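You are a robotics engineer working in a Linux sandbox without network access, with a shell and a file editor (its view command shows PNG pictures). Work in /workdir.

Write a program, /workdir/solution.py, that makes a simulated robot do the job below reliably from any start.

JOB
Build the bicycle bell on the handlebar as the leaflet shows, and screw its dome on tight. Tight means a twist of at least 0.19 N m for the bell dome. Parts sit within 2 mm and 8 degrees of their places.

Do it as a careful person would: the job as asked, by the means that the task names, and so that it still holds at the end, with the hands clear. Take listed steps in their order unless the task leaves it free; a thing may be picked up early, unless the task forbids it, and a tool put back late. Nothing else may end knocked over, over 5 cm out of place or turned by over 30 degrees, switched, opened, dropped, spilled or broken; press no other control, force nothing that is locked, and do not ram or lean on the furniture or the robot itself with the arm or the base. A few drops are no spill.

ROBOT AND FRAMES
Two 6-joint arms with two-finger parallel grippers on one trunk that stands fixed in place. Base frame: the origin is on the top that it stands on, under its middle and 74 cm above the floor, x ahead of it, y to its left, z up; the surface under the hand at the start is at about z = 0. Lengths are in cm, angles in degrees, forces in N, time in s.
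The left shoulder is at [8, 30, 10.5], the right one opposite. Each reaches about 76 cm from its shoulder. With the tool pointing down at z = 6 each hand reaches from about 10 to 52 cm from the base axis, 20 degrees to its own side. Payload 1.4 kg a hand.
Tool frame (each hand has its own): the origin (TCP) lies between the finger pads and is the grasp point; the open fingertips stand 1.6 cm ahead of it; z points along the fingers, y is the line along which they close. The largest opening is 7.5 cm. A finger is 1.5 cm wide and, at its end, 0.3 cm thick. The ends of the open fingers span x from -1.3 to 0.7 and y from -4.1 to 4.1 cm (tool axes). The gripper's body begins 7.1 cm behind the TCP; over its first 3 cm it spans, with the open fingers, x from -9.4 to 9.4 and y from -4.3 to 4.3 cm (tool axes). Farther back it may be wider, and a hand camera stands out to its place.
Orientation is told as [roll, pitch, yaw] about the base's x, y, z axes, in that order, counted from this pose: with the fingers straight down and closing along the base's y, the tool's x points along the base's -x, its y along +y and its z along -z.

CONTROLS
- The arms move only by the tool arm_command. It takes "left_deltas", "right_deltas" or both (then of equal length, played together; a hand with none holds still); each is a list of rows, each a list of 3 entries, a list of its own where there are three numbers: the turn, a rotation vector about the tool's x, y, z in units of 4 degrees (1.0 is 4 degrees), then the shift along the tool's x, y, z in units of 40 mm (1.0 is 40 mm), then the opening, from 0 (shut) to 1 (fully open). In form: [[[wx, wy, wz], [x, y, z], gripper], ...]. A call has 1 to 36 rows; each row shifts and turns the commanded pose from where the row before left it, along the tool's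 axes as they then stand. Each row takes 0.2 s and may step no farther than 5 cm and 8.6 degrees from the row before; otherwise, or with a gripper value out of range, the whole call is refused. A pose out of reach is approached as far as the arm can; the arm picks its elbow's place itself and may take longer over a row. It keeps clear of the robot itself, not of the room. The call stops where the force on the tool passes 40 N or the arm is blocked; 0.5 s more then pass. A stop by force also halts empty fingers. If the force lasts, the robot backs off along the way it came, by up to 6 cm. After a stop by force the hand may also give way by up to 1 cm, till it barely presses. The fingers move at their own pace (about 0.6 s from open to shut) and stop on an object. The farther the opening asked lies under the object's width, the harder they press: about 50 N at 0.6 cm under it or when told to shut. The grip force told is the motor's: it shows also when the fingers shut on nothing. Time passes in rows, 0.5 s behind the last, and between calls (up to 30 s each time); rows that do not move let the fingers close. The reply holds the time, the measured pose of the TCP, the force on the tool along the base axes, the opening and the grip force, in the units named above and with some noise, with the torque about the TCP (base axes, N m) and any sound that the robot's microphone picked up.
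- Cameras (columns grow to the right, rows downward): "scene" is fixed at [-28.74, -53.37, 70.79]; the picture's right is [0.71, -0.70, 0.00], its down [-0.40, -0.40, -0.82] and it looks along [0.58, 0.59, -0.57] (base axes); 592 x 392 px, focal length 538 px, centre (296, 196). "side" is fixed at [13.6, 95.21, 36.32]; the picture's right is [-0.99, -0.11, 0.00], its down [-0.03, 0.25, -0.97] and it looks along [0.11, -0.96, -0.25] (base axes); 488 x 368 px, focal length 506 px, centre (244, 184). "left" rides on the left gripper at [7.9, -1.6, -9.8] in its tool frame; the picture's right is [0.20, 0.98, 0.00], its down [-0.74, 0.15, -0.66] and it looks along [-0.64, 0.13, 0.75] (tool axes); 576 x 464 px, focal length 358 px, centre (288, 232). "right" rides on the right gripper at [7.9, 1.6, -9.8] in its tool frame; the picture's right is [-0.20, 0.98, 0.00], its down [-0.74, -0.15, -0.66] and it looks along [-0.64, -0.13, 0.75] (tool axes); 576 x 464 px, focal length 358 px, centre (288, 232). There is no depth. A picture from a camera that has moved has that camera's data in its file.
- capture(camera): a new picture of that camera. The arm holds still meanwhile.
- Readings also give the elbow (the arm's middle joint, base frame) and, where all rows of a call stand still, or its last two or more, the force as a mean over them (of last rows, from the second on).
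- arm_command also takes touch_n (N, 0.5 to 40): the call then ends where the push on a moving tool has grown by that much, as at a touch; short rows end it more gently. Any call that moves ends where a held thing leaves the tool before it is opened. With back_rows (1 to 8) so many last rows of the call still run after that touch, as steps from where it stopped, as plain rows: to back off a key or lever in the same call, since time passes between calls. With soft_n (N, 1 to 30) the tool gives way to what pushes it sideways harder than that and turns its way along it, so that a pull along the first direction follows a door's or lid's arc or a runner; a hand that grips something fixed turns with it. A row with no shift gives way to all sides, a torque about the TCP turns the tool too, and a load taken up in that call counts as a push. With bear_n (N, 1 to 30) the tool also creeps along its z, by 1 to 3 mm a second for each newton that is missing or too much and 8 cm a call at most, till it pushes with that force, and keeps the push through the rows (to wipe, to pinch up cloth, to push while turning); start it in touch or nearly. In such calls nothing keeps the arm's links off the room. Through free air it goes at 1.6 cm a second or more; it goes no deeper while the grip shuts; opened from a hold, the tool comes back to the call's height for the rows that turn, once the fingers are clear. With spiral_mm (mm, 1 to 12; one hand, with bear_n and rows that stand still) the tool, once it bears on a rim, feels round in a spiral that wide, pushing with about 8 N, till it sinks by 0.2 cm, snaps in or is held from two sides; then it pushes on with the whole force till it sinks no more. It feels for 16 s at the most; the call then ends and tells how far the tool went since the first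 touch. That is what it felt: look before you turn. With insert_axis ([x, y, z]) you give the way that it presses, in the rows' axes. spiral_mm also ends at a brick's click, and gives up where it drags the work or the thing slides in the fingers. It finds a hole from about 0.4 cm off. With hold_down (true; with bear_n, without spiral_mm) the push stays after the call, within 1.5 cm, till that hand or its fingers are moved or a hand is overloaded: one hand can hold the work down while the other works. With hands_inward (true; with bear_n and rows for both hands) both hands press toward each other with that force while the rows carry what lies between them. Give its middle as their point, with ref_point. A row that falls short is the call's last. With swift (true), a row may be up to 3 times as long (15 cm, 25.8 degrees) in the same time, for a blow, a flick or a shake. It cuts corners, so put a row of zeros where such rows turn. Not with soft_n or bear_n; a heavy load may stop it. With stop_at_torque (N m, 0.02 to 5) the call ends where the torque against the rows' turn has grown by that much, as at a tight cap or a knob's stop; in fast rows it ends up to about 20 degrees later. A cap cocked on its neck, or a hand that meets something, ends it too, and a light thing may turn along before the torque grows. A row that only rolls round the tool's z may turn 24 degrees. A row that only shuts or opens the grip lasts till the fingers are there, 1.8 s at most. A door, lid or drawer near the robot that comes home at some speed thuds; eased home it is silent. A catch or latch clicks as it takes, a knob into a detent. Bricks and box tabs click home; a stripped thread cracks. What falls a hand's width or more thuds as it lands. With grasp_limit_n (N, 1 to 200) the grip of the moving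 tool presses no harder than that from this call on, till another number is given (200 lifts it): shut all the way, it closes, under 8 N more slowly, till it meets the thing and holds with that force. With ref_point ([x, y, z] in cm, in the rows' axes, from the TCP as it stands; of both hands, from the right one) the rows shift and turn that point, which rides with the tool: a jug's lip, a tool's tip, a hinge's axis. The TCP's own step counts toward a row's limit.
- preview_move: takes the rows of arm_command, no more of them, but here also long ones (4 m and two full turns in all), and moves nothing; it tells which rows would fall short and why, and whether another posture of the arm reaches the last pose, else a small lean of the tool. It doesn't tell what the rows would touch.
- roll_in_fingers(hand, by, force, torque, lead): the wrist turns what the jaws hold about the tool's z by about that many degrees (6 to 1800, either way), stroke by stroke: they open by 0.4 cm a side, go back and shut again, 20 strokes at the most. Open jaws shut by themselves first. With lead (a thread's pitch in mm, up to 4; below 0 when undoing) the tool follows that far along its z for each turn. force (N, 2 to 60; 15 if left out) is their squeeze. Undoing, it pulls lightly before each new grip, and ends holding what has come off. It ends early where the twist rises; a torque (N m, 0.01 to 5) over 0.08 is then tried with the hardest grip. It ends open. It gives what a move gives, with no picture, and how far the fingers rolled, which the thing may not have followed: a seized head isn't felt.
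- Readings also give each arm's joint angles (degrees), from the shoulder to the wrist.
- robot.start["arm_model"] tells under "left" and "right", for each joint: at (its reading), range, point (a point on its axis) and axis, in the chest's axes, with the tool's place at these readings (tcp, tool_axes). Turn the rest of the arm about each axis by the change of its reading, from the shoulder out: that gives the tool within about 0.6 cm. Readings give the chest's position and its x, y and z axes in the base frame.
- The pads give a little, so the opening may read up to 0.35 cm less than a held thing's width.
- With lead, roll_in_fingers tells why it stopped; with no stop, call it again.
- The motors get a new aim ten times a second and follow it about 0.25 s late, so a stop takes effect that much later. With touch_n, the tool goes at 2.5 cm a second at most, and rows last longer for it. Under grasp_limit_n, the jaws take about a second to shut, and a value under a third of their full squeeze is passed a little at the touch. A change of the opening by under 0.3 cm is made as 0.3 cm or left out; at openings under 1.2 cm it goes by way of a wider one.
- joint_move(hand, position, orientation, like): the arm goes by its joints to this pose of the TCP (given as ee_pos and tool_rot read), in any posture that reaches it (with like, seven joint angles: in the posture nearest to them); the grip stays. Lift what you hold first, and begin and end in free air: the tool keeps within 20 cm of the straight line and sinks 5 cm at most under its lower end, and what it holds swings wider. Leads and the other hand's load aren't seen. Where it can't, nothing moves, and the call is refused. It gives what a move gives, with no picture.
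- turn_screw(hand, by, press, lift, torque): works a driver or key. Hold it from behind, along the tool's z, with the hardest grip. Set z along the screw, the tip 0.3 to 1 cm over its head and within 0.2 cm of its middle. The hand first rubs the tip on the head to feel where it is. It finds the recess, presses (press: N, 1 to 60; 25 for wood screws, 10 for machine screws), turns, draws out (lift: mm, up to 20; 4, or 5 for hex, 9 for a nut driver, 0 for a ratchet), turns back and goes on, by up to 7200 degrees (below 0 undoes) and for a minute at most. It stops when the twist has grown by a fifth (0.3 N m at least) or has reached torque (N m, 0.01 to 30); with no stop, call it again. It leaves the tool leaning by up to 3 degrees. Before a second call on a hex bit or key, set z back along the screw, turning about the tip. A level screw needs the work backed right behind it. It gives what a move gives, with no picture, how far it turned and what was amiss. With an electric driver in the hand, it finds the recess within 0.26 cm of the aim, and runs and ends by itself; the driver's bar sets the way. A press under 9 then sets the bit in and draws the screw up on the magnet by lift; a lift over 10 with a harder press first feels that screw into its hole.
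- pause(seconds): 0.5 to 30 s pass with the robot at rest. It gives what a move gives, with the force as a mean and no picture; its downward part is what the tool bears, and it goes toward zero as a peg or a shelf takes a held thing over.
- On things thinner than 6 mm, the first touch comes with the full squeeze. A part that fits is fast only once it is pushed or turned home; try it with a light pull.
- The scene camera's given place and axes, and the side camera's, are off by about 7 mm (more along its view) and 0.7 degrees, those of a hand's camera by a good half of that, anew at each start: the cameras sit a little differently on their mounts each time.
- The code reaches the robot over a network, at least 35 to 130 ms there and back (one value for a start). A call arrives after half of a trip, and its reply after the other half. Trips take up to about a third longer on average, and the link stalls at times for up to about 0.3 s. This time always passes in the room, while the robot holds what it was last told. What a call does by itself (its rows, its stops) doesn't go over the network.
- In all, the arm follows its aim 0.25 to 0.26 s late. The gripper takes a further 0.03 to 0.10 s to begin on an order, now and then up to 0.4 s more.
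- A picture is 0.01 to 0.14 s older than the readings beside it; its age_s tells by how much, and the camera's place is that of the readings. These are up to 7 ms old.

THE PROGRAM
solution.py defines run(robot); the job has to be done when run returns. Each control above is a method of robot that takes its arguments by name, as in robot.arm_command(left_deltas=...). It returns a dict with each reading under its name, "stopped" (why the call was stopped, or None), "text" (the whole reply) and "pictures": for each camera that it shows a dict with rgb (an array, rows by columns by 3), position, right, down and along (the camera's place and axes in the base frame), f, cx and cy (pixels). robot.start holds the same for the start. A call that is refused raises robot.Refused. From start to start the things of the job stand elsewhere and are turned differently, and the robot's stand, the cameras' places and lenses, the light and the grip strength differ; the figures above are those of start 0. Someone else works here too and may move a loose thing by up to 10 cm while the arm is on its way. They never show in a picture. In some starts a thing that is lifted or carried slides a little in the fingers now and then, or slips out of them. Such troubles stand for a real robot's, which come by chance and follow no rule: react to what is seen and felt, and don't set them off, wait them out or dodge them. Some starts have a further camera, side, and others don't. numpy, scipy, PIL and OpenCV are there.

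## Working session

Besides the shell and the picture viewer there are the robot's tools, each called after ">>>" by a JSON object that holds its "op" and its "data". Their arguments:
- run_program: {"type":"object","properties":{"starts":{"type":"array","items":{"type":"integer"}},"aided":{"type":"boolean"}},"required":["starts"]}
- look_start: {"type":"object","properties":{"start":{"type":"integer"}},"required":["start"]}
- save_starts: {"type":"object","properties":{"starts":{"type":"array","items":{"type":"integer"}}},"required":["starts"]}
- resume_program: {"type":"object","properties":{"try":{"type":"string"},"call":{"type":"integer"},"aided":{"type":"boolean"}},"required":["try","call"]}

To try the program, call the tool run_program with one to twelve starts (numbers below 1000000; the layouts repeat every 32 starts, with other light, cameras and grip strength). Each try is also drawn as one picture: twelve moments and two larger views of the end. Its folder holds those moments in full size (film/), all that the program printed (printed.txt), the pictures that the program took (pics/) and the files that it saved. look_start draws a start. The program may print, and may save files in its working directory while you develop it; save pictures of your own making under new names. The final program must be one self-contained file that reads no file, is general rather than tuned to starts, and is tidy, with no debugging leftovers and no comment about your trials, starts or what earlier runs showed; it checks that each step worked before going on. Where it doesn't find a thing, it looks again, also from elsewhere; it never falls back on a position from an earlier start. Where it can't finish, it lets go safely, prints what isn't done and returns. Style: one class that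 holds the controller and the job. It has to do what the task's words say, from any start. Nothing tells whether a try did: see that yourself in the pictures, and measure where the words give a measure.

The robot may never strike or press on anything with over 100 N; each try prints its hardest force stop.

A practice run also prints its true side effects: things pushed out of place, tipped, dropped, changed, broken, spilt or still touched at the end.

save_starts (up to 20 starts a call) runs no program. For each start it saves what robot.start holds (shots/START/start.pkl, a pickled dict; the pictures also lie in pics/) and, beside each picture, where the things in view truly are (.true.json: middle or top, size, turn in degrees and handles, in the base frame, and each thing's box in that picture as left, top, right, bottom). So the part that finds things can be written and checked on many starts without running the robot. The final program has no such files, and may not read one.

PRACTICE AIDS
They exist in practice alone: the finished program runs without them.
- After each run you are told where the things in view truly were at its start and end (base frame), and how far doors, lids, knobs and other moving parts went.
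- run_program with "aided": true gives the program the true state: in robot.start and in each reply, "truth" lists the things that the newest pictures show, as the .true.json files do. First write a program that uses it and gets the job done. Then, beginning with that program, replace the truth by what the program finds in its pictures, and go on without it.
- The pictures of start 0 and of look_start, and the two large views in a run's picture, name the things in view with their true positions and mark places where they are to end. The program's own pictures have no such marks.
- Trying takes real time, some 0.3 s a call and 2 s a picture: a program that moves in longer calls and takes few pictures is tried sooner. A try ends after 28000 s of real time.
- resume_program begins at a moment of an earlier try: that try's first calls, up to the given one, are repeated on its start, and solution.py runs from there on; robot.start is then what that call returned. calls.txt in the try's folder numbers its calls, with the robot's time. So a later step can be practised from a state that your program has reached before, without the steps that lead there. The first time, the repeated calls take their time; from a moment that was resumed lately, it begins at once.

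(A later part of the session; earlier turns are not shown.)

```bash
cd /workdir/dev; cat p4_arm.py p2_shapes.py
```

```text
# ----------------------------------------------------------------------------------------------- arms

HANDS = ('left', 'right')
JOINTS = [0, 1, 3, 4, 5, 6]  # the readings list a third joint that this arm doesn't have
DOWN = pose([0, 180, 0])  # the tool pointing down, closing along y
TIP = 1.6  # from the TCP to the fingertips
WIDEST = 7.5
RISE = .8  # how far a hand goes straight up from a grasp before it draws back along its fingers


def read_tool(reading, hand):
    turn = Rotation.from_euler('xyz', reading[hand + '_tool_rot'], degrees=True).as_rotvec(degrees=True)
    return pose(turn, reading[hand + '_ee_pos']) @ DOWN


def partner(hand):
    return HANDS[hand == 'left']


def arm_model(start, hand):
    told = start['arm_model'][hand]
    chest = pose(shift=start['chest position'])
    chest[:3, :3] = np.transpose(start['chest axes'])
    home = pose(Rotation.from_matrix(np.transpose(told['tool_axes'])).as_rotvec(degrees=True), told['tcp'])
    points, lens = carry(chest, np.array(told['point'])[JOINTS]), picture(start['pictures'][hand])
    return NS(at=np.array(told['at'])[JOINTS], limits=np.array(told['range'])[JOINTS], home=chest @ home,
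              points=points, axes=unit(np.array(told['axis'])[JOINTS] @ chest[:3, :3].T), foot=points[0] * [1, 1, 0],
              offsets=np.zeros(6), drift=np.eye(4), lens=lens,
              mount=inv(read_tool(start, hand)) @ lens.T, opening=WIDEST, held=None, parked=False)


def forward(arm, q):
    """The tool's pose at these joint angles, and how a degree of each joint nudges it."""
    T, axes, points = np.eye(4), [], []
    for i, (axis, point) in enumerate(zip(arm.axes, arm.points)):
        T = T @ pose(shift=point) @ pose(np.multiply.outer(q[..., i] - arm.at[i], axis)) @ pose(shift=-point)
        axes.append(T[..., :3, :3] @ axis)
        points.append(carry(T, point))
    T, axes = T @ arm.home, np.stack(axes, -1)
    levers = T[..., :3, 3:] - np.stack(points, -1)
    return T, np.concatenate([axes, np.radians(np.cross(axes, levers, axis=-2))], -2)


def inverse(arm, T):
    """Joint angles for these tool poses, elbow up, and how many degrees the tightest joint has to spare."""
    q = np.tile(arm.at, T.shape[:-2] + (1,))
    bearing = heading(carry(T, [-4.4, 0, -12]) - arm.foot)
    q[..., 0] = bearing * arm.axes[0, 2]
    q[..., 5] = wrap(heading(T[..., :3, 1]) - 90 - bearing) * np.sign(arm.axes[5, 2])
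    scale = np.array([.3, .3, .3, 1, 1, 1])
    for _ in range(12):
        reached, J = forward(arm, q)
        miss, J = gap(T, reached) * scale, J * scale[:, None]
        Jt = np.swapaxes(J, -1, -2)
        step = np.linalg.solve(Jt @ J + 1e-4 * np.eye(6), Jt @ miss[..., None])[..., 0]
        q = q + step / np.maximum(np.abs(step).max(-1, keepdims=True) / 30, 1)
    q[..., 5] = wrap(q[..., 5])
    spare = np.minimum(q - arm.limits[:, 0], arm.limits[:, 1] - q).min(-1)
    return q, np.where(norm(miss, axis=-1) < .02, spare, -90)


def between(a, b, step, turn=7.):
    """Poses on the straight way from a to b, without a."""
    way = gap(b, a)
    count = int(np.ceil(max(norm(way[3:]) / step, norm(way[:3]) / turn, 1e-6)))
    return nudged(a, np.outer(np.arange(1, count + 1) / count, way))


def through(poses, step):
    """The same for a way through several poses."""
    return np.concatenate([between(a, b, step) for a, b in zip(poses, poses[1:])])


def backed(tool, distance):
    return tool @ pose(shift=-Z * distance)


def drawn(tool, distance):
    """The tool on its way back from a grasp."""
    return shifted(backed(tool, max(distance - RISE, 0)), Z * min(distance, RISE))


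def hull_points(opening):
    """Points on the skin of the hand with its camera, in the tool frame."""
    fingers = []
    for z in np.r_[TIP:-2:-.3, -2:-7.2:-.85]:
        far, thick = (np.interp(z, FINGER[:, 0], column) for column in FINGER[:, 1:].T)
        pad = opening / 2 + .047 * (TIP - z)
        for share in np.linspace(0, 1, 3 + int(-far / .4) if z > -2 else 4):
            x, back = far + share * (.57 - far), pad + thick * share + min(thick, .45) * (1 - share)
            fingers += [(x, side * y, z) for side in (1, -1) for y in (pad, back)]
    body = [*product((-9.4, -6, -2.5, 1), (-4.6, 0, 4.6), (-7.1, -10)), *product((6.5, 9.4), (-3, 3), (-8.8, -12)),
            *[(x, y, z) for z in (-14, -19, -24) for x, y in arc(5, count=8, at=(-4.4, 0))]]
    return np.array(fingers + body)


def clearance(points, placed, enough=3., margin=0.):
    """How far each stack of points keeps from the placed shapes, beyond its margins; more than enough isn't told."""
    least = np.full(points.shape[:-1], float(enough))
    for body, T in placed:
        local = carry(inv(T), points)
        for solid in body.solids:
            near = ((local > solid.corners.min(0) - enough) & (local < solid.corners.max(0) + enough)).all(-1)
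            least[near] = np.minimum(least[near], (local[near] @ solid.normals.T - solid.offsets).max(-1))
    return (least - margin).min(-1)


def hand_room(tools, opening, placed, enough=3.):
    """How far a hand in these poses keeps from the placed shapes, beyond a margin that grows from the fingertips."""
    points = hull_points(opening)
    margins = np.interp(TIP - points[:, 2], (0, 1, 3, 8), (0, .2, .25, .7))
    return clearance(carry(tools, points), placed, enough, margins)


def whole_hand(tool, opening):
    """A hand with its wrist and camera, as placed shapes."""
    wrist = shape(prism(oblong(10.4, 5.6), -13, -6.5, 'plain', step=9), disc(6.5, -30, -13, 'plain', (-4.4, 0), step=9))
    return [(finger_shape(opening), tool), (wrist, tool)]


# ---------------------------------------------------------------------------------------------- parts

def grasps(name, *kinds):
    """The ways to hold a part: the tool's poses in its frame, the widths, and whether it can be seated so.

    Each kind tells the width, the point that is pinched, how far the fingertips pass it, and the yaws and tilts.
    """
    found = []
    for kind, (width, point, depth, yaws, tilts) in enumerate(kinds):
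        tools = np.array([pose(Z * yaw, point) @ pose(Y * tilt) @ DOWN @ pose(shift=[-.06, 0, depth - TIP])
                          for yaw, tilt in product(yaws, tilts)])
        free = clearance(carry(tools, hull_points(width + .3)), [(SHAPES[name], np.eye(4))]) > 0
        found += [(T, width, kind) for T in tools[free]]
    tools, widths, kind = map(np.array, zip(*found))
    return NS(tools=tools, widths=widths, seats=kind == 0)


def takeovers(name, giving, width):
    """The grasps by which a second hand can take a part that is held so, their widths, and how awkward they are."""
    part = PARTS[name]
    steep = angle(part.grasps.tools[:, :3, 2], -Z) < 17
    tools = pose(np.outer(part.alike, Z))[:, None] @ backed(part.grasps.tools[steep], -.15)
    tools, widths = tools.reshape(-1, 4, 4), np.tile(part.grasps.widths[steep], len(part.alike))
    giver, room = whole_hand(giving, width + RELEASE), np.zeros(len(tools))
    for taken in set(widths):
        room[widths == taken] = np.min([hand_room(backed(tools[widths == taken], back), taken + SLACK, giver, 1.2)
                                        for back in (-.3, 2)], 0)
    return tools, widths, np.exp(np.minimum((.15 - room) / .25, 20))


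SLACK, NEAR, RELEASE = 1., .75, .45  # how much wider than a part the fingers open: to take it, on the bell, to leave it
STEEP, ROUND = range(-16, 17, 4), range(-180, 180, 10)
ANY_YAW, BOTH_WAYS = range(0, 360, 15), (0, 180)
TURNING = ('lever', 'striker')  # these spin on their pins, and have to point a certain way

# The parts in the leaflet's order: the seat on the bell, the height at which the part meets its pin,
# how well its edges have to match there, the yaws that make no difference, and the grasps.
PARTS = {
    'lever': NS(
        seat=pose(Z * (PIN_LINE + 180), [*LEVER_PIN, 0]), entry=PIN_TOP, match=.3, alike=(0,), grasps=grasps(
            'lever', (.89, (0, 0, .62), .24, ANY_YAW, STEEP[::2]), (1.68, (2.57, -.18, .7), .3, (-4, 176), ROUND),
            *[(.59, (2.57, y - .18, .85), .15, (86, 266), ROUND) for y in (-.5, .5)])),
    'gear': NS(
        seat=pose(shift=[*GEAR_PIN, 0]), entry=PIN_TOP, match=.45, alike=ANY_YAW, grasps=grasps(
            'gear', (1.86, (0, 0, .65), .35, (0,), STEEP), (1.86, (0, 0, .62), .2, (0,), ROUND),
            (.78, (0, 0, .2), .15, (0,), ROUND))),
    'bridge': NS(
        seat=pose(Z * PIN_LINE, [*(LEVER_PIN + GEAR_PIN) / 2, .8]), entry=PIN_TOP, match=.42, alike=BOTH_WAYS,
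        grasps=grasps('bridge', (3.52, (0, 0, .3), .2, (90,), STEEP), (3.52, (0, 0, .21), .15, (90,), ROUND),
                      (.92, (0, 0, .3), .2, (0,), STEEP), (.92, (1.1, 0, .21), .15, BOTH_WAYS, ROUND))),
    'striker': NS(
        seat=pose(Z * 90, [0, 0, .4]), entry=POST_TOP, match=.42, alike=BOTH_WAYS, grasps=grasps(
            'striker', (4.29, (0, 0, 1.29), .4, (90,), STEEP), (4.29, (0, 0, 1.25), .25, (90,), ROUND),
            (1.16, (0, 0, 1.06), .3, (0,), ROUND), (1.25, (1.52, 0, 1.2), .3, (-25, 0, 25, 155, 180, 205), ROUND),
            (.78, (0, 0, .15), .25, range(0, 180, 45), ROUND))),
    'dome': NS(
        seat=pose(shift=[0, 0, .8]), entry=1.25, match=.2, alike=ANY_YAW, grasps=grasps(
            'dome', (2 * DOME_RADIUS, (0, 0, .9), .5, (0,), (0,)), (2 * DOME_RADIUS, (0, 0, .5), .3, (0,), ROUND))),
}

TABLE_TO_FLOOR = 7.3  # height of the bell base's floor over the table
LEVER_PIN, GEAR_PIN, PIN_TOP, POST_TOP = np.array([-1.905, -.405]), np.array([0, 1.36]), 1.23, 2.7
PIN_LINE = heading(GEAR_PIN - LEVER_PIN)
STANDS = {'gear': (4, 3, 1.6), 'bridge': (3.5, 2.8, 2.)}  # where these parts are served, from the board's middle
BOARD_TOP = 1.2
DOME_RADIUS = 2.88
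LEAFLET_LEAN = 28
BENCH = 36, 54  # how far the hands may go from the bell: across the handlebar, where a wall stands, and along it


def bell_shape():
    """The bell's base on its handlebar and bracket; the origin is the middle of its floor, y points to the bracket."""
    bracket, along_bar = pose(shift=[0, 8.55, 0]), pose([-90, 0, 0], [0, 0, -2.23])
    rim = np.r_[arc(2.81, -134, 166, 40), arc(2.69, 166, -134, 40)]
    return shape(
        disc(2.81, -.1, 0, 'plain', trust=.5), disc(2.4, -.4, 0, 'plain', trust=0., step=1),
        prism(rim, 0, .33, 'plain', kind='trim', step=.15),
        *[lathe([(.18, 0), (.18, PIN_TOP - .07), (.11, PIN_TOP)], 'brass', at, trust=2.)
          for at in (LEVER_PIN, GEAR_PIN)],
        disc(.36, 0, .4, 'plain'), lathe([(.23, .4), (.23, POST_TOP - .08), (.15, POST_TOP)], 'plain', trust=2.),
        prism(oblong(3, 5), -TABLE_TO_FLOOR, -6.47, 'blue', T=bracket, trust=.3, step=.25),
        prism(oblong(1.74, 1.83), -6.47, -.64, 'blue', T=bracket, trust=.3, step=.25),
        *[disc(.42, -6.47, -6.45, 'plain', (x, y), T=bracket, kind='trim', step=.2)
          for x, y in product((-2.33, 2.33), (-4.13, 4.13))],
        *[disc(.35, -.64, -.62, 'plain', (x, 0), T=bracket, kind='trim', step=.2) for x in (-1.2, 1.2)],
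        disc(1.11, -6, 12.47, 'plain', T=along_bar, trust=.5, step=.25),
        disc(1.7, -18, -6, 'plain', T=along_bar, trust=0., step=9))


def lever_shape():
    """The origin is the bottom of the hub's hole, x points to the thumb pad."""
    bend = pose([0, 0, -4])
    pad = [(oblong(.294 - cut, .838 - cut, .13 - cut, (2.58, 0)), z)
           for cut, z in ((.07, .07), (0, .14), (0, 1.3), (.07, 1.37))]
    return shape(prism(np.array([(-2.16, -.5), (0, -.44), (0, .44), (-2.16, .5)]), 0, .2, 'red'),
                 prism(oblong(1.2, .35, at=(1.2, 0)), 0, .2, 'red', T=bend), loft(pad, 'red', T=bend),
                 disc(.43, 0, .75, 'red'), bore(.213, 0, .75))


def striker_shape():
    weights = [body for x in (-1.52, 1.52) for body in (disc(.625, 1.23, 1.35, 'brass', (x, 0), trust=2.),
                                                        disc(.29, 1.35, 1.44, 'plain', (x, 0)))]
    return shape(prism(oblong(1.985, .58, .58), .96, 1.16, 'plain'), disc(.39, 0, .96, 'plain'),
                 bore(.255, 0, 1.16), *weights)


def dome_shape():
    def profile(count):
        return [(DOME_RADIUS, 0), *(arc(1, 0, 81, count) ** .74 * [DOME_RADIUS, 1.7] + [0, .87])]

    return shape(lathe(profile(4), 'plain', trust=0., step=1), lathe(profile(22), 'plain', kind='mirror', step=.25),
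                 disc(.47, 2.53, 2.62, 'plain', trust=2.), bore(DOME_RADIUS - .14, 0, .87, step=.25))


def board_shape():
    stands = [disc(.55, BOARD_TOP, 1.6, 'plain', at, trust=0., step=1) for at in product((-3.7, 3.7), (-2.9, 2.9))]
    return shape(prism(oblong(7.5, 6.2), 0, BOARD_TOP, 'wood', step=.3), *stands)


def leaflet_shape():
    """Drawn a little too large; the origin is the middle of its front foot, x points away from the reader."""
    top = oblong(1.5, 23.5, at=(26.5 * np.tan(np.radians(LEAFLET_LEAN)), 0))
    return shape(loft([(oblong(11, 23.5, at=(9.65, 0)), 0), (top, 27.5)], 'bright', step=9))


FINGER = np.array([(-7.1, -9.4, 2.4), (-5.8, -6.9, 2.2), (-4.2, -5.41, 1.77), (-2.9, -4.43, 1.3), (-1.6, -3.39, .81),
                   (-.6, -2.55, .56), (.2, -1.87, .48), (1, -1.09, .37), (1.6, -.44, .29)])  # z, far edge, thickness


def finger_shape(opening, T=np.eye(4)):
    """Both fingers and the palm of a tool at T, as they show; they touch a little farther out."""
    bodies = [prism(oblong(4.5, 5, at=(-4.1, 0)), -10, -7.1, 'plain', T=T, trust=0., step=9)]
    for side in (1, -1):
        layers = []
        for z, far, thick in FINGER:
            near, pad = .564 + .013 * (1.6 - z), opening / 2 - .012 + .047 * (1.6 - z)
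            outline = np.array([(far, pad), (near, pad), (near, pad + thick), (far, pad + min(thick, .45))])
            layers.append(((outline * [1, side])[::side], z - .12))
        for pair in zip(layers, layers[1:]):
            body = loft(pair, 'plain', T=T, step=.12)
            lengthwise, at_tip = np.abs(unit(body.runs) @ T[:3, 2]) > .3, carry(inv(T), body.points)[:, 2] > 1.47
            body.trust *= lengthwise & (pair[0][1] > -4.5) | at_tip
            bodies.append(body)
    return shape(*bodies)


SHAPES = {
    'bell': bell_shape(), 'board': board_shape(), 'leaflet': leaflet_shape(), 'lever': lever_shape(),
    'gear': shape(disc(.95, .5, .8, 'ivory'), disc(.39, 0, .5, 'plain', trust=.5), bore(.206, 0, .8, trust=3.)),
    'bridge': shape(prism(oblong(1.76, .46, .46), 0, .42, 'blue'), *[bore(.22, 0, .42, (x, 0)) for x in (-1.3, 1.3)]),
    'striker': striker_shape(), 'dome': dome_shape(),
}

# How a thing is spotted: the paint and the area of its patch, how far from the patch its anchor may be,
# the yaws that look different, the ways it may lie (roll and pitch), and how well its edges have to match.
UPRIGHT = (0, 0)
LOOKS = {
    'bell': NS(paint='blue', area=(12, 200), anchor=(0, 8.55, -4.3), span=3, yaws=360, rests=[UPRIGHT], match=.25),
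    'board': NS(paint='wood', area=(50, 400), anchor=(0, 0, 1.2), span=4, yaws=180, rests=[UPRIGHT], match=.6),
    'lever': NS(paint='red', area=(1, 12), anchor=(.6, 0, .4), span=1, yaws=360,
                rests=[UPRIGHT, (90, -6), (-90, -2), (180, -12)], match=.5),
    'gear': NS(paint='ivory', area=(.6, 5), anchor=(0, 0, .7), span=.5, yaws=1,
               rests=[UPRIGHT, (42, 0), (90, 0), (180, 0)], match=.5),
    'bridge': NS(paint='blue', area=(.8, 7), anchor=(0, 0, .3), span=.7, yaws=180,
                 rests=[UPRIGHT, (90, 0)], match=.6),
    'striker': NS(paint='brass', area=(.02, 3), anchor=(1.52, 0, 1.3), span=.8, yaws=360,
                  rests=[UPRIGHT, (0, 31), (79, 0), (180, 0)], match=.45),
    'dome': NS(paint='ivory', area=(2, 40), anchor=(0, 0, 1.5), span=1.8, yaws=1,
               rests=[UPRIGHT, (180, 0)], match=.3),
}


def lying(name, rest, floor=0.):
    """A thing's pose when it lies in this way on a floor of this height."""
    T = pose(Y * rest[1]) @ pose(X * rest[0])
    return shifted(T, Z * (floor - carry(T, SHAPES[name].corners)[:, 2].min()))


def in_hand(body):
    """A shape as it looks between the fingers, which shade its ivory and fill its mirror."""
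    paint = np.where(body.paint == PAINTS.index('ivory'), 0, body.paint)
    return NS(**{**vars(body), 'paint': paint, 'mirror': np.zeros_like(body.mirror)})
```

```bash
cd /workdir/dev; cat p1_geometry.py p3_vision.py
```

```text
"""Builds the bicycle bell: lever, gear, bridge and striker go on their pins, then the dome is screwed on.

Lengths are in cm, angles in degrees, poses are 4x4 matrices in the base frame unless told otherwise.
Things are found and measured by fitting the edges of simple solid models to the hand cameras' pictures.
"""
from itertools import product, takewhile
from types import SimpleNamespace as NS

import cv2
import numpy as np
from numpy.linalg import inv, norm
from scipy.optimize import least_squares
from scipy.spatial.transform import Rotation

# ---------------------------------------------------------------------------------------------- poses

X, Y, Z = np.eye(3)


def unit(v):
    return v / np.maximum(norm(v, axis=-1, keepdims=True), 1e-12)


def pose(turn=(0, 0, 0), shift=(0, 0, 0)):
    """The pose with this rotation vector and shift; both may be stacked."""
    turn, shift = np.broadcast_arrays(np.array(turn, float), np.array(shift, float))
    T = np.zeros(turn.shape[:-1] + (4, 4))
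    T[..., :3, :3] = Rotation.from_rotvec(turn.reshape(-1, 3), degrees=True).as_matrix().reshape(turn.shape + (3,))
    T[..., :3, 3] = shift
    T[..., 3, 3] = 1
    return T


def twist(T):
    """The rotation vector and the shift of a pose, as six numbers."""
    turn = Rotation.from_matrix(T[..., :3, :3].reshape(-1, 3, 3)).as_rotvec(degrees=True)
    return np.concatenate([turn.reshape(T.shape[:-2] + (3,)), T[..., :3, 3]], -1)


def nudged(T, step):
    """T turned about its own origin and shifted, both along the outer axes."""
    out = pose(step[..., :3]) @ T
    out[..., :3, 3] = T[..., :3, 3] + step[..., 3:]
    return out


def gap(goal, T):
    """The step that nudges T to the goal."""
    return np.concatenate([twist(goal @ inv(T))[..., :3], goal[..., :3, 3] - T[..., :3, 3]], -1)


def shifted(T, shift):
    return pose(shift=shift) @ T


def carry(T, points):
    points = np.asarray(points, float)
    moved = points @ np.swapaxes(T[..., :3, :3], -1, -2)
    return moved + (T[..., None, :3, 3] if points.ndim > 1 else T[..., :3, 3])


def angle(a, b):
    return np.degrees(np.arccos(np.clip((unit(a) * unit(b)).sum(-1), -1, 1)))


def heading(v):
    return np.degrees(np.arctan2(v[..., 1], v[..., 0]))


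def wrap(degrees):
    return (degrees + 180) % 360 - 180


# --------------------------------------------------------------------------------------------- shapes

def arc(radius, start=0, end=360, count=20, at=(0, 0)):
    a = np.radians(np.linspace(start, end, count, endpoint=end - start < 360))
    return np.c_[np.cos(a), np.sin(a)] * radius + at


def oblong(x, y, corner=0., at=(0, 0)):
    """A rectangle of these half sizes with rounded corners."""
    return np.concatenate([arc(max(corner, 1e-3), 90 * i, 90 * i + 90, 5 if corner > .2 else 2,
                               (sx * (x - corner + 1e-3), sy * (y - corner + 1e-3)))
                           for i, (sx, sy) in enumerate([(1, 1), (-1, 1), (-1, -1), (1, -1)])]) + at


def loft(layers, paint, T=np.eye(4), kind='solid', trust=1., step=.07):
    """A body through outlines at rising heights, with points strewn along its edges.

    A 'solid' is convex, hides what is behind it and is in the way; a 'hole', a 'trim' and a 'mirror' only show edges.
    """
    V = carry(T, [np.c_[outline, np.full(len(outline), z)] for outline, z in layers])
    W = np.roll(V, -1, 1)
    sides = unit(np.cross(W[1:] - V[:-1], V[1:] - W[:-1])) * (-1 if kind == 'hole' else 1)
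    caps = np.array([-T[:3, 2], T[:3, 2]])
    faces = np.concatenate([np.broadcast_to(caps[0], V[:1].shape), sides, np.broadcast_to(caps[1], V[:1].shape)])

    def flat(*arrays):
        return np.concatenate([a.reshape(-1, 3) for a in arrays])

    starts, spans = flat(V, V[:-1]), flat(W - V, V[1:] - V[:-1])
    counts = np.ceil(norm(spans, axis=1) / step - .1).astype(int)
    edge = np.repeat(np.arange(len(counts)), counts)
    share = np.concatenate([(np.arange(n) + .5) / n for n in counts if n])
    normals = flat(sides, caps)
    solid = NS(corners=flat(V), normals=normals, offsets=(normals * flat(V[:-1], V[[0, -1], 0])).sum(1))
    return NS(solids=[solid] * (kind == 'solid'), corners=flat(V),
              points=starts[edge] + spans[edge] * share[:, None], runs=spans[edge] / counts[edge, None],
              face_a=flat(faces[:-1], np.roll(sides, 1, 1))[edge], face_b=flat(faces[1:], sides)[edge],
              paint=np.full(len(edge), PAINTS.index(paint)), trust=np.full(len(edge), trust),
              hole=np.full(len(edge), kind == 'hole'), mirror=np.full(len(edge), kind == 'mirror'))


def prism(outline, low, high, paint, **options):
    return loft([(outline, low), (outline, high)], paint, **options)


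def lathe(profile, paint, at=(0, 0), **options):
    return loft([(arc(r, count=36 if profile[0][0] > .9 else 16, at=at), z) for r, z in profile], paint, **options)


def disc(radius, low, high, paint, at=(0, 0), **options):
    return lathe([(radius, low), (radius, high)], paint, at, **options)


def bore(radius, low, high, at=(0, 0), **options):
    return disc(radius, low, high, 'plain', at, kind='hole', **options)


def shape(*bodies):
    whole = NS(solids=[solid for b in bodies for solid in b.solids])
    for key in ('corners', 'points', 'runs', 'face_a', 'face_b', 'paint', 'trust', 'hole', 'mirror'):
        setattr(whole, key, np.concatenate([getattr(b, key) for b in bodies]))
    whole.crease = (whole.face_a * whole.face_b).sum(1) < .6
    return whole


PAINTS = ['plain', 'red', 'blue', 'brass', 'wood', 'ivory', 'bright']


# --------------------------------------------------------------------------------------------- vision

HORIZON_DIP = .1  # how far under the level a mirror shows the far edge of the table


def ramp(value, low, high):
    return np.clip((value - low) / (high - low), 0, 1)


def picture(shot, T=None):
    """A picture made ready for fitting: its tone, how much each pixel looks like each paint, and its camera."""
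    rgb = shot['rgb'].astype(np.float32)
    r, g, b = np.moveaxis(cv2.GaussianBlur(rgb, (0, 0), .8), 2, 0)
    light = (r + g + b) / 3 + 10
    warm = ramp((r - b) / light, .14, .3)
    red = ramp((r - np.maximum(g, b)) / light, .4, .75)
    blue = ramp((b - np.maximum(r, g)) / light, .2, .42)
    bright = ramp(np.minimum(r, b), 70, 120)
    yellow = (np.minimum(r, g) - b) / light
    brass = ramp(cv2.morphologyEx(yellow.clip(np.median(yellow)), cv2.MORPH_TOPHAT, np.ones((27, 27))), .08, .24)
    tints = [0 * r, red, blue, brass, warm * (1 - red), (1 - warm) * (1 - blue) * bright, bright]
    if T is None:
        T = pose(shift=shot['position'])
        T[:3, :3] = Rotation.from_matrix(np.transpose([shot['right'], shot['down'], shot['along']])).as_matrix()
    return NS(tone=cv2.GaussianBlur(np.sqrt(rgb + 4), (0, 0), .6), tints=np.array(tints), T=T, f=shot['f'],
              glare=ramp(light, 190, 230), centre=np.array([shot['cx'], shot['cy']]) - .5,
              size=np.array(rgb.shape[1::-1]), screens=[])


def project(pic, points):
    seen = carry(inv(pic.T), points)
    return seen[..., :2] / np.maximum(seen[..., 2:], 1e-3) * pic.f + pic.centre


def framed(pic, pixels, border=3):
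    return ((pixels > border) & (pixels < pic.size - 1 - border)).all(-1)


def cast(pic, pixel, height):
    """Where the ray through a pixel comes down to this height."""
    ray = pic.T[:3, :3] @ np.r_[(pixel - pic.centre) / pic.f, 1]
    return pic.T[:3, 3] + ray * (height - pic.T[2, 3]) / min(ray[2], -1e-3)


def hidden(placed, eye, points, slack):
    """Which points lie behind or inside the placed shapes, these grown by the slack."""
    out = np.zeros(len(points), bool)
    for body, T in placed:
        back = inv(T)
        start, ends = carry(back, eye), carry(back, points)
        for solid in body.solids:
            a = solid.normals @ start - solid.offsets - slack
            b = ends @ solid.normals.T - solid.offsets - slack
            near = ~((a > 0) & (b > 0)).any(1)
            b = b[near]
            cross = a / np.where(a == b, 1e-9, a - b)
            out[near] |= np.where(a > 0, cross, 0).max(1) < np.where(b > 0, cross, 1).min(1)
    return out


def uncovered(pic):
    """Which pixels show something else than the camera's own hand."""
    pixels = np.mgrid[2:pic.size[1]:4, 2:pic.size[0]:4][::-1]
    far = carry(pic.T, 20 * np.c_[(pixels.reshape(2, -1).T - pic.centre) / pic.f, np.ones(pixels[0].size)])
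    free = ~hidden(pic.screens, pic.T[:3, 3], far, .15).reshape(pixels.shape[1:])
    return cv2.resize(free.astype(np.uint8), tuple(pic.size), interpolation=cv2.INTER_NEAREST)


def edges(body, T, pic, screens=(), stride=1):
    """The edge points of a shape that the picture should show, with their pixels and outward directions."""
    eye = carry(inv(T), pic.T[:3, 3])
    rays, faces = unit(eye - body.points), np.array([body.face_a, body.face_b])
    facing = (faces * rays).sum(2)
    front, skyward = facing > 0, 2 * facing * (faces @ T[2, :3]) > rays @ T[2, :3] - HORIZON_DIP
    outline = (front[0] != front[1]) & ~body.hole
    horizon = (skyward[0] != skyward[1]) & body.mirror & front.all(0)
    k = np.flatnonzero((outline | horizon | body.crease & front.any(0)) & (body.trust > 0))[::stride]
    k = k[~hidden([(body, np.eye(4))], eye, body.points[k], -.012)]
    points = carry(T, body.points[k])
    pixels = project(pic, points)
    run = project(pic, carry(T, body.points[k] + body.runs[k])) - pixels
    normals = unit(run[:, ::-1] * [1, -1])
    outward = project(pic, carry(T, body.points[k] + .01 * (body.face_a[k] + body.face_b[k]))) - pixels
    normals *= np.where((normals * outward).sum(1, keepdims=True) < 0, -1, 1)
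    weight = np.minimum(norm(run, axis=1), 6) * body.trust[k] * np.where(outline | horizon | body.hole, 1, .4)[k]
    paint = np.where(horizon, PAINTS.index('ivory'), body.paint * outline)[k]
    shown = framed(pic, pixels) & ~hidden([*pic.screens, *screens], pic.T[:3, 3], points, .06)
    return NS(points=points[shown], pixels=pixels[shown], normals=normals[shown], weight=weight[shown],
              paint=paint[shown], share=weight[shown].sum() / max(weight.sum(), 1e-9))


def tint_at(pic, paint, pixels, glare=0.):
    """How much these pixels look like a paint; glare, which may hide any paint, counts for this much."""
    column, row = np.moveaxis(np.clip(np.rint(pixels).astype(int), 0, pic.size - 1), -1, 0)
    return np.maximum(pic.tints[paint, row, column], glare * pic.glare[row, column])


def tone_at(pic, pixels):
    return cv2.remap(pic.tone, pixels.astype(np.float32), None, cv2.INTER_LINEAR, borderMode=cv2.BORDER_REPLICATE)


def probe(pic, edge, reach):
    """How far outward of each edge point the likeliest edge of the picture lies, and how clear it is."""
    steps = np.arange(-reach - .5, reach + .51, .25)
    line = edge.pixels[:, None] + steps[:, None] * edge.normals[:, None]
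    aside = edge.normals[:, None, ::-1] * [.7, -.7]
    profile = (tone_at(pic, line - aside) + tone_at(pic, line) + tone_at(pic, line + aside)) / 3
    slope, steps, line = norm(profile[:, 4:] - profile[:, :-4], axis=2), steps[2:-2], line[:, 2:-2]
    peak = np.pad((slope[:, 1:-1] >= slope[:, 2:]) & (slope[:, 1:-1] > slope[:, :-2]), ((0, 0), (1, 1)))
    across, paint = 2 * edge.normals[:, None], edge.paint[:, None]
    parting = tint_at(pic, paint, line - across, .4) - tint_at(pic, paint, line + across)
    fitting = np.where(paint > 0, .25 + ramp(parting, 0, .5), 1)
    merit = peak * np.minimum(slope, 2) * fitting * np.exp(-.5 * (steps / (.7 * reach)) ** 2)
    i, j = np.arange(len(merit)), merit.argmax(1).clip(2, len(steps) - 3)
    before, top, after = slope[i, j - 2], slope[i, j], slope[i, j + 2]
    between = np.clip(.25 * (before - after) / np.minimum(before - 2 * top + after, -1e-6), -.25, .25)
    return steps[j] + between, np.minimum(top, 1) ** 2 * np.minimum(fitting[i, j], 1) * (merit.max(1) > .05)


def fit(body, T, pic, spread, reaches=(4, 3, 2, 1.5), screens=(), expected=None, axes=np.eye(3)):
    """The pose near T whose edges lie on the picture's.

    spread tells how far it may be turned and shifted from the expected pose, along the given axes.
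    """
    expected, axes = T if expected is None else expected, np.kron(np.eye(2), axes)
    stiffness = axes / np.square(spread) @ axes.T
    for reach in reaches:
        edge = edges(body, T, pic, screens)
        if len(edge.points) < 12:
            return NS(T=T, match=0., share=0., sureness=0 * stiffness)
        miss, clear = probe(pic, edge, reach)
        weight = edge.weight * clear / (1 + (miss / (.1 * reach ** 2 + .3)) ** 2) / max(reach, 2)
        seen = carry(inv(pic.T), edge.points)
        by_shift = (np.c_[edge.normals, -(edge.normals * seen[:, :2]).sum(1) / seen[:, 2]]
                    * pic.f / seen[:, 2:]) @ pic.T[:3, :3].T
        J = np.c_[np.radians(np.cross(edge.points - T[:3, 3], by_shift)), by_shift]
        sureness = J.T @ (J * weight[:, None])
        step = np.linalg.solve(sureness + stiffness, J.T @ (weight * miss) + stiffness @ gap(expected, T))
        T = nudged(T, step)
    found = np.average(clear * np.exp(-(miss - J @ step) ** 2), weights=edge.weight)
    painted = (edge.paint > 0) * edge.weight
    inside = (tint_at(pic, edge.paint, edge.pixels - 2 * edge.normals, .7) @ painted + 1) / (painted.sum() + 1)
    return NS(T=T, match=found * np.sqrt(inside), share=edge.share, sureness=sureness)


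def merit(found):
    return found.match * np.sqrt(found.share)


def slide(body, T, pic, span, screens=(), width=2.5):
    """Slides a shape level across the picture, up to span pixels, to where its edges fall best."""
    edge = edges(body, T, pic, screens, stride=2 + len(body.points) // 1500)
    if len(edge.points) < 8:
        return 0., T
    count = int(np.ceil(span / width))
    shifts = np.mgrid[-count:count + 1, -count:count + 1].reshape(2, -1).T * width
    inner, outer = (edge.pixels + shifts[:, None] + side * width * edge.normals for side in (-1, 1))
    contrast = np.minimum(norm(tone_at(pic, inner) - tone_at(pic, outer), axis=2) / 3, 1)
    parting = tint_at(pic, edge.paint, inner) - tint_at(pic, edge.paint, outer)
    scores = np.average(contrast + parting, axis=1, weights=edge.weight) * np.sqrt(edge.share)
    middle = edge.points.mean(0)
    return scores.max(), shifted(T, cast(pic, project(pic, middle) + shifts[scores.argmax()], middle[2]) - middle)


WIDE, NARROW = (9, 7, 6, 5, 4, 3, 2, 1.5), (4, 3, 2, 1.5, 1.5)


def blobs(pic, name):
    """The patches that may belong to a thing, largest first."""
    look = LOOKS[name]
    mask = (pic.tints[PAINTS.index(look.paint)] > .5) * uncovered(pic)
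    _, _, stats, middles = cv2.connectedComponentsWithStats(mask)
    found = []
    for count, pixel in zip(stats[1:, 4], middles[1:]):
        spot = cast(pic, pixel, 1.2)
        scale = pic.f / norm(spot - pic.T[:3, 3])
        if look.area[0] < count / scale ** 2 < look.area[1] and scale > 7 and norm(spot) < 70:
            found.append(NS(pixel=pixel, spot=spot, scale=scale, area=count / scale ** 2))
    return sorted(found, key=lambda blob: -blob.area)


def search(name, pic, blob, rest, floor, spread, screens=()):
    """Tries a thing at a patch in every yaw, lying in this way on a floor of this height."""
    body, look = SHAPES[name], LOOKS[name]
    poses = pose(np.outer(range(0, 360 if rest[0] % 180 else look.yaws, 12), Z)) @ lying(name, rest, floor)
    spot, large = cast(pic, blob.pixel, carry(poses[0], look.anchor)[2]), look.span > 2
    tries = sorted((slide(body, shifted(T, spot - carry(T, look.anchor)), pic, look.span * blob.scale, screens,
                          6 if large else 2) for T in poses), key=lambda tried: -tried[0])
    reaches = (18, 13) + WIDE if large else WIDE[3:]
    return max((fit(body, T, pic, spread, reaches, screens) for _, T in tries[:3]), key=lambda found: found.match)


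def measure(body, pic, expected, tight, loose, screens=(), axes=np.eye(3)):
    """The pose of a thing near the expected one: within the tight spread, unless the loose one fits clearly better."""
    starts = [(expected, NARROW), (expected, WIDE), (slide(body, expected, pic, 15, screens)[1], WIDE[2:])]
    near, free = (max((fit(body, T, pic, spread, reaches, screens, expected, axes) for T, reaches in starts),
                      key=lambda found: found.match) for spread in (tight, loose))
    near.note = free.note = np.r_[near.match, free.match, gap(free.T, near.T)]  # dbg
    return free if free.match > 1.05 * near.match + .05 else near


def camera_on_tool(pic):
    """Corrects the told place of a hand's camera by where its own fingers show in a picture."""
    view = NS(**vars(pic))
    view.T, view.screens = DOWN @ inv(pic.tool) @ pic.T, []
    starts = [slide(pic.fingers, shifted(DOWN, Z * depth), view, 24)[1] for depth in (-.4, 0, .4)]
    best = max((fit(pic.fingers, T, view, [.3, .3, .3, .5, .5, .5], WIDE) for T in starts), key=lambda f: f.match)
    return inv(best.T) @ view.T, best.match


def find_leaflet(pics, bell):
    """The leaflet's pose behind the handlebar, from where its printed face and its bright foot stand out."""
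    lean = np.array([np.sin(np.radians(LEAFLET_LEAN)), 0, np.cos(np.radians(LEAFLET_LEAN))])
    foot, rises = np.outer(np.linspace(-19, 19, 8), Y), np.outer(np.linspace(3, 27, 5), lean)
    face = np.r_[rises - 18 * Y, rises - 6 * Y, rises + 6 * Y, rises + 18 * Y]
    beside = np.r_[rises - 24 * Y, rises + 24 * Y]
    grid = np.mgrid[-30:31:2, 5:36, -20:51:2].reshape(3, -1).T
    poses = bell @ pose(np.outer(grid[:, 0], Z), np.c_[grid[:, 1:], np.full(len(grid), -TABLE_TO_FLOOR)])
    scores = np.zeros(len(poses))
    for pic in pics:
        bright, brush = pic.tints[PAINTS.index('bright')], np.ones((5, 5))
        lines = cv2.morphologyEx(pic.tone.mean(2), cv2.MORPH_BLACKHAT, brush) * cv2.dilate(bright, brush)
        printed, free = ramp(cv2.blur(lines, (31, 31)), .03, .12), uncovered(pic)
        for image, points, weight in ((bright, foot + 1.3 * lean, 2), (bright, foot - 1.5 * X, -2),
                                      (printed, face, 1), (printed, beside, -1)):
            pixels = project(pic, carry(poses, points))
            column, row = np.moveaxis(np.clip(pixels, 0, pic.size - 1).astype(int), -1, 0)
            votes = (image - .4 * (weight > 0)) * free
            scores += weight * (votes[row, column] * framed(pic, pixels)).sum(1)
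    return poses[scores.argmax()]
```

```bash
cd /workdir/dev; cat L.sh; cat e_drop.py; ls ../runs | tail -20; grep -n -E "TROUBLE|shove|==|plan|STOP" ../runs/036_start110/log.txt | cut -c1-220
```

```text
awk -v a=$2 -v b=$3 '{n=substr($2,2)+0} n>=a && n<=b' /workdir/runs/$1/log.txt | grep -v "rests\|lower free" | cut -c1-${4:-150}
def run(robot):
    import os
    num=int(os.getcwd().split('start')[-1]);robot = __import__('logged').Logged(robot, globals())
    b=BellBuilder(robot);over0=b.come_over;dice=np.random.default_rng(num)
    todo=set(dice.choice(list(PARTS),2,replace=False))
    def come_over(hand,seat):
        held=b.arms[hand].held
        if not 110<=num<200 or held.name not in todo: return over0(hand,seat)
        todo.remove(held.name);bell=b.places['bell']
        for _ in range(200):
            off=shifted(seat,np.r_[dice.uniform(-4,4,2),POST_TOP+dice.uniform(.5,3)-seat[2,3]])
            if b.room(hand,bell@off@inv(held.T),held.width+.6)>.1 and inverse(b.arms[hand],bell@off@inv(held.T))[1]>2: break
        b.go(hand,bell@off@inv(held.T));b.grip(hand,held.width+.8);b.stay(hand,3)
        b.say('TEST DROP',held.name,off[:3,3]);raise Trouble('test drop')
    b.come_over=come_over
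    try: b.build()
    finally:
        del b.come_over;robot.save()
034_start110
034_start113
034_start118
034_start123
034_start77
034_start80
034_start83
034_start84
035_start205
035_start211
035_start226
035_start227
035_start228
035_start229
036_start110
036_start118
036_start123
036_start129
036_start134
036_start140
12:  61.8 #28 == advance lever
13:  61.8 #28 plan lever left stop 1 total 1.33 efforts 0.49 0.84 pick [  -8.6    -4.65 -122.93   40.69    7.87    1.97] put [ -4.35  -7.2  -62.2   28.35  -6.21   9.28] w 0.89
39: 135.0 #79 == check lever
42: 135.0 #80 == advance gear
43: 135.0 #80 plan gear left stop 1 total 0.52 efforts 0.12 0.4 pick [   4.17    2.44 -119.28   31.43   22.51    3.49] put [-2.09  3.63 59.85 30.39 -4.44  9.19] w 1.86
67: 193.3 #132 == check gear
70: 193.3 #133 == check lever
73: 193.3 #134 == advance bridge
74: 193.3 #134 plan bridge left stop 1 total 1.51 efforts 0.2 1.31 pick [ -3.16 -11.72 -30.08  22.54  19.17   3.68] put [ -4.95 -11.31 -47.13  29.21  -5.28   9.78] w 3.52
87: 223.2 #155 TROUBLE test drop
92: 224.2 #157 == check gear
95: 224.2 #158 == check lever
98: 224.2 #159 == advance bridge
99: 224.2 #159 plan bridge right stop 1 total 1.57 efforts 0.8 0.77 pick [ 3.29 -3.06 94.14 39.67  1.36  1.69] put [  4.63  -2.03 132.63  29.39  -5.48   9.8 ] w 3.52
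122: 277.8 #201 == check bridge
125: 277.8 #202 == check lever
128: 277.8 #203 == advance striker
129: 277.8 #203 plan striker left stop 15 total 1.6 efforts 0.1 0.1 pick [  -0.      0.   -156.49   23.7     0.08    2.51] put [ 0.    0.   30.   18.87 -0.21  2.5 ] w 1.25
142: 344.8 #239 == advance striker
143: 344.8 #239 plan striker right stop 1 total 0.4 efforts 0.11 0.29 pick [  4.2   -2.41 120.21  17.57  -1.04   2.48] put [-0.   -4.   -0.12 30.29 -5.93 10.19] w 4.29
168: 407.6 #286 == check striker
176: 421.9 #299 TROUBLE the fingers missed the striker
179: 424.5 #302 == check striker
201: 476.2 #341 TROUBLE the striker has turned too far in the fingers
202:   [342 arm_command] STOP stopped in row 8 (right hand): the held thing left the tool; the commanded pose is now the measured one []
203: 480.4 #342 TROUBLE the striker has slipped out of the fingers
229: 573.1 #352 == check bridge
232: 573.1 #353 == check lever
235: 573.1 #354 == advance striker
236: 573.1 #354 plan striker left stop 0 total 5.35 efforts 0.1 0.1 pick [ 0.   -0.   10.11 17.75  2.26  2.64] put [ 0.   -0.   10.11 17.75  2.26  2.64] w 0.78
257:   [393 arm_command] STOP stopped in row 6 (right hand): the held thing left the tool; the commanded pose is now the measured one []
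258: 659.4 #393 TROUBLE the striker has slipped out of the fingers
296: 802.8 #432 == check bridge
300: 814.9 #436 == check lever
303: 814.9 #437 == advance striker
304: 814.9 #437 no plan 20572578.14 20572572.89
305: 814.9 #437 shove striker -inf -inf -inf 
306: 814.9 #437 TROUBLE there is no way to take hold of the striker
310: 838.7 #441 == check bridge
315: 849.4 #445 == check lever
318: 849.4 #446 == advance striker
319: 849.4 #446 no plan 25221575.0 25221569.75
320: 849.4 #446 shove striker -inf -inf -inf 
321: 849.4 #446 TROUBLE there is no way to take hold of the striker
327: 888.3 #456 == check bridge
331: 900.7 #460 == check lever
334: 900.7 #461 == advance striker
335: 900.7 #461 no plan 22342451.52 22342446.27
336: 900.7 #461 shove striker -inf -inf -inf 
337: 900.7 #461 TROUBLE there is no way to take hold of the striker
```

```bash
cd /workdir/dev; sh L.sh 036_start110 239 470 170; ls ../runs/036_start110 | head -30
```

```text
 344.8 #239 == advance striker
 344.8 #239 plan striker right stop 1 total 0.4 efforts 0.11 0.29 pick [  4.2   -2.41 120.21  17.57  -1.04   2.48] put [-0.   -4.   -0.12 30.29 -5.93 10.19] w 4.29
 356.3 #242 hover striker [ 0.65  0.64  0.93  0.15 -0.19 -0.    0.01  0.01] 1.0 [ 0.3  -0.11  0.3  -0.35  0.24  0.1 ]
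 368.3 #248 lower bears [-0.03  0.02  0.18 -0.08 -0.03  0.08] 0.17 3.6
 369.1 #249 touch [ 0.    0.   -0.85] 0.08 drift [ 0.    0.    0.    0.    0.   -0.09]
 370.7 #251 close striker [0.55 0.56] 1.0 [ 0.21 -0.34 -0.11  0.06  0.01  0.  ]
 370.7 #251 true TRUE dz -0.03 free 0.07 tilt 0
 378.0 #259 grip 4.12 56.2
 378.0 #259 off [ 0.    0.01  0.   -0.09 -0.   -0.14]
 387.4 #263 anchor bell 0.63 0.7 [-0.2  -0.53 -0.33  0.12  0.01 -0.04]
 387.4 #263 hold striker [0.54 0.56] [-0.13 -1.94 -0.13  0.01 -0.   -0.  ] TRUE dz -0.02 free 0.11 tilt 0
 387.4 #263 line up 3.3 [-0.5   1.38 -0.35  0.15  0.05 -0.12]
 391.2 #268 anchor bell 0.63 0.67 [ 0.01  0.14  0.08 -0.05  0.02 -0.02]
 391.2 #268 hold striker [0.57 0.58] [-0.03 -0.95  0.02 -0.01 -0.   -0.  ] TRUE dz -0.03 free 0.16 tilt 1
 391.2 #268 line up 3.15 [-0.29  0.76  0.17 -0.01 -0.01  0.02]
 403.0 #282 lower bears [-0.28  0.26  0.07  0.05 -0.   -0.09] 0.44 4.1
 403.7 #284 anchor bell 0.55 0.66 [ 0.02 -0.18  0.07 -0.05 -0.02  0.02]
 403.7 #284 hold striker [0.6  0.62] [ 0.04 -1.2   0.42 -0.02 -0.   -0.  ] TRUE dz -0.02 free 0.21 tilt 2
 403.7 #284 home? [-0.23  1.28  0.55 -0.06  0.02 -0.12]
 407.6 #286 == check striker
 407.6 #287 anchor bell 0.61 0.72 [-0.13  0.12  0.18 -0.02  0.05 -0.  ]
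 407.6 #287 inspect striker 0.71 0.93 [ 3.63 -0.29  0.19  0.    0.01  0.31]
 407.6 #287 grasp seated striker right 0.26 4.29
 414.7 #291 anchor bell 0.59 0.63 [-0.25 -0.36 -0.18  0.11  0.03 -0.03]
 417.5 #294 anchor bell 0.56 0.61 [-0.06 -0.25 -0.21  0.02 -0.05 -0.03]
 421.9 #299 grip 3.44 1.1
 421.9 #299 TROUBLE the fingers missed the striker
 424.5 #302 anchor bell 0.55 0.65 [ 0.05  0.07  0.29 -0.09  0.12  0.07]
 424.5 #302 inspect striker 0.69 0.93 [ 3.73 -2.95  1.8   0.01  0.02  0.27]
 424.5 #302 == check striker
 424.5 #303 anchor bell 0.57 0.63 [ 0.03  0.03  0.02  0.   -0.01 -0.02]
 424.5 #303 inspect striker 0.69 0.93 [ 3.76 -2.68  1.92  0.01  0.02  0.27]
 424.5 #303 grasp seated striker right 0.31 1.25
 436.4 #306 anchor bell 0.44 0.66 [ 0.58  0.34 -0.05  0.04 -0.01 -0.02]
 439.7 #310 anchor bell 0.37 0.58 [ 0.21  0.31  0.21  0.03  0.02 -0.02]
 445.1 #316 grip 1.12 49.0
 445.1 #316 off [ 0.   -0.12  0.   -0.05 -0.   -0.36]
 450.6 #323 lower bears [-0.33  0.2   0.13  0.05  0.03 -0.16] 0.86 3.9
 454.1 #327 anchor bell 0.43 0.65 [-0.25 -0.23 -0.15  0.03 -0.04  0.05]
 454.1 #327 inspect striker 0.72 0.79 [ 4.83 -0.86 -0.59  0.   -0.    0.32]
 454.1 #327 grasp seated striker right 0.42 1.25
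 465.2 #330 anchor bell 0.57 0.43 [-0.77 -0.04  0.06  0.05  0.02 -0.1 ]
 468.1 #333 anchor bell 0.49 0.43 [-0.02 -0.09  0.2  -0.05  0.02 -0.01]
 472.0 #337 grip 1.12 38.9
 472.0 #337 off [ 0.    0.78 -0.    0.42 -0.   -0.04]
 476.2 #341 anchor bell 0.6 0.38 [-0.36  0.04  0.06  0.11 -0.05 -0.06]
 476.2 #341 hold striker [0.15 0.15] [ 0.04  0.51 -0.28 -0.01  0.01  0.  ] TRUE dz -0.09 free -0.01 tilt 3
 476.2 #341 moved? 0.65 [  1.82   3.18 -24.2    0.16  -0.67  -0.04]
 476.2 #341 line up 3.3 [ -2.63  -3.34 -24.37   0.91   0.06  -0.06]
 476.2 #341 TROUBLE the striker has turned too far in the fingers
 480.4 #342 TROUBLE the striker has slipped out of the fingers
 481.3 #344 anchor bell 0.56 0.41 [0.16 0.02 0.21 0.06 0.08 0.03]
 481.3 #344 inspect striker 0.07 0.49 [-0.34 -0.19 37.85  0.    0.    1.54]
 481.3 #344 astray striker 0.48 0.17 [ 27.11  96.61 108.74  -0.99  -0.6    1.26]
 493.8 #346 anchor bell 0.56 0.48 [-0.31 -0.18 -0.    0.09 -0.06 -0.07]
 493.8 #346 inspect striker 0.05 1.0 [ -1.04  -2.07 -18.94  -0.01  -0.     1.32]
 493.8 #346 astray striker 0.09 1.0 [  99.86 -145.08   -0.01   -0.72    0.62    2.59]
 519.4 #348 anchor bell 0.5 0.76 [ 0.25  0.65  0.17 -0.07  0.08 -0.03]
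 519.4 #348 inspect striker 0.1 1.0 [  1.31  -4.14 -42.84  -0.03  -0.01   1.86]
 519.4 #348 astray striker 0.15 0.76 [  45.33  -83.8  -116.11    0.01   -0.58    0.68]
 546.5 #350 anchor bell 0.58 0.75 [ 0.25  0.13 -0.18  0.04 -0.09 -0.05]
 546.5 #350 inspect striker 0.06 1.0 [-0.84  0.54 11.84  0.   -0.    1.43]
 546.5 #350 astray striker 0.19 0.42 [  27.78   20.02 -139.06   -0.74    0.9    -0.29]
 573.1 #352 spotted striker 0.47 1.0 [-169.3    53.21    1.06   17.69    2.03    1.69]
 573.1 #352 == check bridge
 573.1 #353 anchor bell 0.53 0.68 [ 0.46 -0.48  0.3   0.06  0.   -0.04]
 573.1 #353 inspect bridge 0.83 0.88 [-1.43  0.69 -0.71 -0.    0.01  0.03]
 573.1 #353 == check lever
 573.1 #354 anchor bell 0.53 0.68 [ 0.11 -0.13  0.14  0.    0.01 -0.01]
 573.1 #354 inspect lever 0.74 0.48 [ 0.1  -1.51 -0.56 -0.01  0.01 -0.08]
 573.1 #354 == advance striker
 573.1 #354 plan striker left stop 0 total 5.35 efforts 0.1 0.1 pick [ 0.   -0.   10.11 17.75  2.26  2.64] put [ 0.   -0.   10.11 17.75  2.26  2.64] w 0.78
 596.6 #357 hover striker [ 0.39  0.4   0.33 -1.    0.06 -0.07 -0.02  0.11] 1.0 [ 0.2  -0.99 -0.49  0.05 -0.23  0.14]
 610.1 #365 lower bears [-0.16  0.01  0.03 -0.02  0.04  0.1 ] 0.38 6.9
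 610.9 #366 touch [ 2.   -0.5  -1.03] 0.1 drift [ 0.    0.    0.    0.    0.   -0.15]
 614.6 #369 close striker [0.4 0.4] 0.94 [ 0.14 -0.32  1.29  0.01  0.21  0.  ]
 614.6 #369 true TRUE dz -0.01 free 0.17 tilt 180
 619.3 #374 grip 0.68 57.2
 619.3 #374 off [-0.    0.25  0.   -0.01  0.   -0.02]
 621.0 #376 hold striker [0.38 0.38] [-0.2  -0.71  2.58  0.06  0.01  0.  ] TRUE dz -0.02 free 0.01 tilt 180
 621.0 #376 meeting 3.89 0.33 [21.43  1.62 17.44] (array([-0.1, -1. , -0.2]), array([ 0.1,  0.2, -1. ])) (array([-0.1,  1. ,  0. ]), array([-0.6, -0. , -0.8])) 4.29
 633.9 #378 hold striker [0.46 0.48] [-0.15 -0.96 -1.52  0.05 -0.   -0.  ] TRUE dz -0.06 free -0.08 tilt 102
 641.9 #382 partner 0.13 0.99 [ 0.58 -0.08 -0.81 -0.11 -0.01  0.04]
 641.9 #382 offered [0.11 0.11] 0.99 [-0.08  0.13 -0.95 -0.11  0.04  0.02]
 644.3 #385 partner 0.14 0.97 [ 0.57  0.23 -0.8   0.01  0.36  0.17]
 644.3 #385 offered [0.09 0.11] 0.98 [-0.02  0.27 -0.98 -0.1   0.02  0.02]
 648.4 #389 grip 4.12 56.5
 659.4 #393 TROUBLE the striker has slipped out of the fingers
 721.0 #412 tight route [-0.92 -0.92 -0.92 -0.92 -0.92 -3.07 -0.92 -0.92 -0.92 -0.92 -0.92 -3.07] -1.07
 802.8 #432 spotted striker 0.45 1.0 [ -39.29 -172.59    1.89    0.81    5.61    1.58]
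 802.8 #432 == check bridge
 802.8 #433 anchor bell 0.37 0.11 [ 0.15 -0.   -0.39 -0.34 -0.52  0.11]
 814.9 #436 anchor bell 0.57 0.66 [-0.15 -0.35  0.22 -0.    0.03 -0.09]
 814.9 #436 inspect bridge 0.91 0.82 [-0.12 -0.68  1.2  -0.03 -0.    0.02]
 814.9 #436 == check lever
 814.9 #437 anchor bell 0.58 0.66 [-0.05 -0.06 -0.02 -0.01  0.    0.01]
 814.9 #437 inspect lever 0.8 0.62 [ 1.14 -2.56 -0.35 -0.02  0.02  0.08]
 814.9 #437 == advance striker
 814.9 #437 no plan 20572578.14 20572572.89
 814.9 #437 shove striker -inf -inf -inf 
 814.9 #437 TROUBLE there is no way to take hold of the striker
 838.7 #441 spotted striker 0.45 1.0 [ -38.04 -174.62    5.83    1.14    5.69    1.84]
 838.7 #441 == check bridge
 838.7 #442 anchor bell 0.53 0.18 [-0.36 -0.08  0.29  0.38 -0.8   0.02]
 838.7 #442 inspect bridge 0.0 0.0 [0. 0. 0. 0. 0. 0.]
 849.4 #445 anchor bell 0.64 0.85 [-0.32 -0.31 -0.07 -0.01  0.06 -0.06]
 849.4 #445 inspect bridge 0.9 0.68 [ 0.14  0.43  1.14 -0.01 -0.03 -0.03]
 849.4 #445 == check lever
 849.4 #446 anchor bell 0.64 0.86 [ 0.01 -0.04  0.01 -0.    0.   -0.  ]
 849.4 #446 inspect lever 0.73 0.67 [ 1.02 -2.31 -0.47 -0.05 -0.01  0.13]
 849.4 #446 == advance striker
 849.4 #446 no plan 25221575.0 25221569.75
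 849.4 #446 shove striker -inf -inf -inf 
 849.4 #446 TROUBLE there is no way to take hold of the striker
 888.3 #456 spotted striker 0.5 1.0 [ -40.08 -173.22    0.3     0.77    5.57    1.62]
 888.3 #456 == check bridge
 888.3 #457 anchor bell 0.33 0.11 [ 0.16  0.1  -0.74 -0.36 -0.56  0.08]
 900.7 #460 anchor bell 0.61 0.84 [ 0.05 -0.29  0.01 -0.03  0.04 -0.06]
 900.7 #460 inspect bridge 0.85 0.6 [ 0.37  0.46  0.29  0.   -0.02 -0.09]
 900.7 #460 == check lever
 900.7 #461 anchor bell 0.6 0.85 [ 0.   -0.02  0.   -0.    0.   -0.  ]
 900.7 #461 inspect lever 0.75 0.57 [ 1.94 -2.5   0.13 -0.01 -0.02 -0.01]
 900.7 #461 == advance striker
 900.7 #461 no plan 22342451.52 22342446.27
 900.7 #461 shove striker -inf -inf -inf 
 900.7 #461 TROUBLE there is no way to take hold of the striker
calls.pkl
calls.txt
film
film.png
log.txt
pics
printed.txt
show0.png
show1.png
show2.png
solution.py
state115.pkl
state132.pkl
state133.pkl
state134.pkl
state156.pkl
state158.pkl
state159.pkl
state189.pkl
state201.pkl
state202.pkl
state203.pkl
state239.pkl
state268.pkl
state28.pkl
state286.pkl
state301.pkl
state343.pkl
state353.pkl
state354.pkl
```

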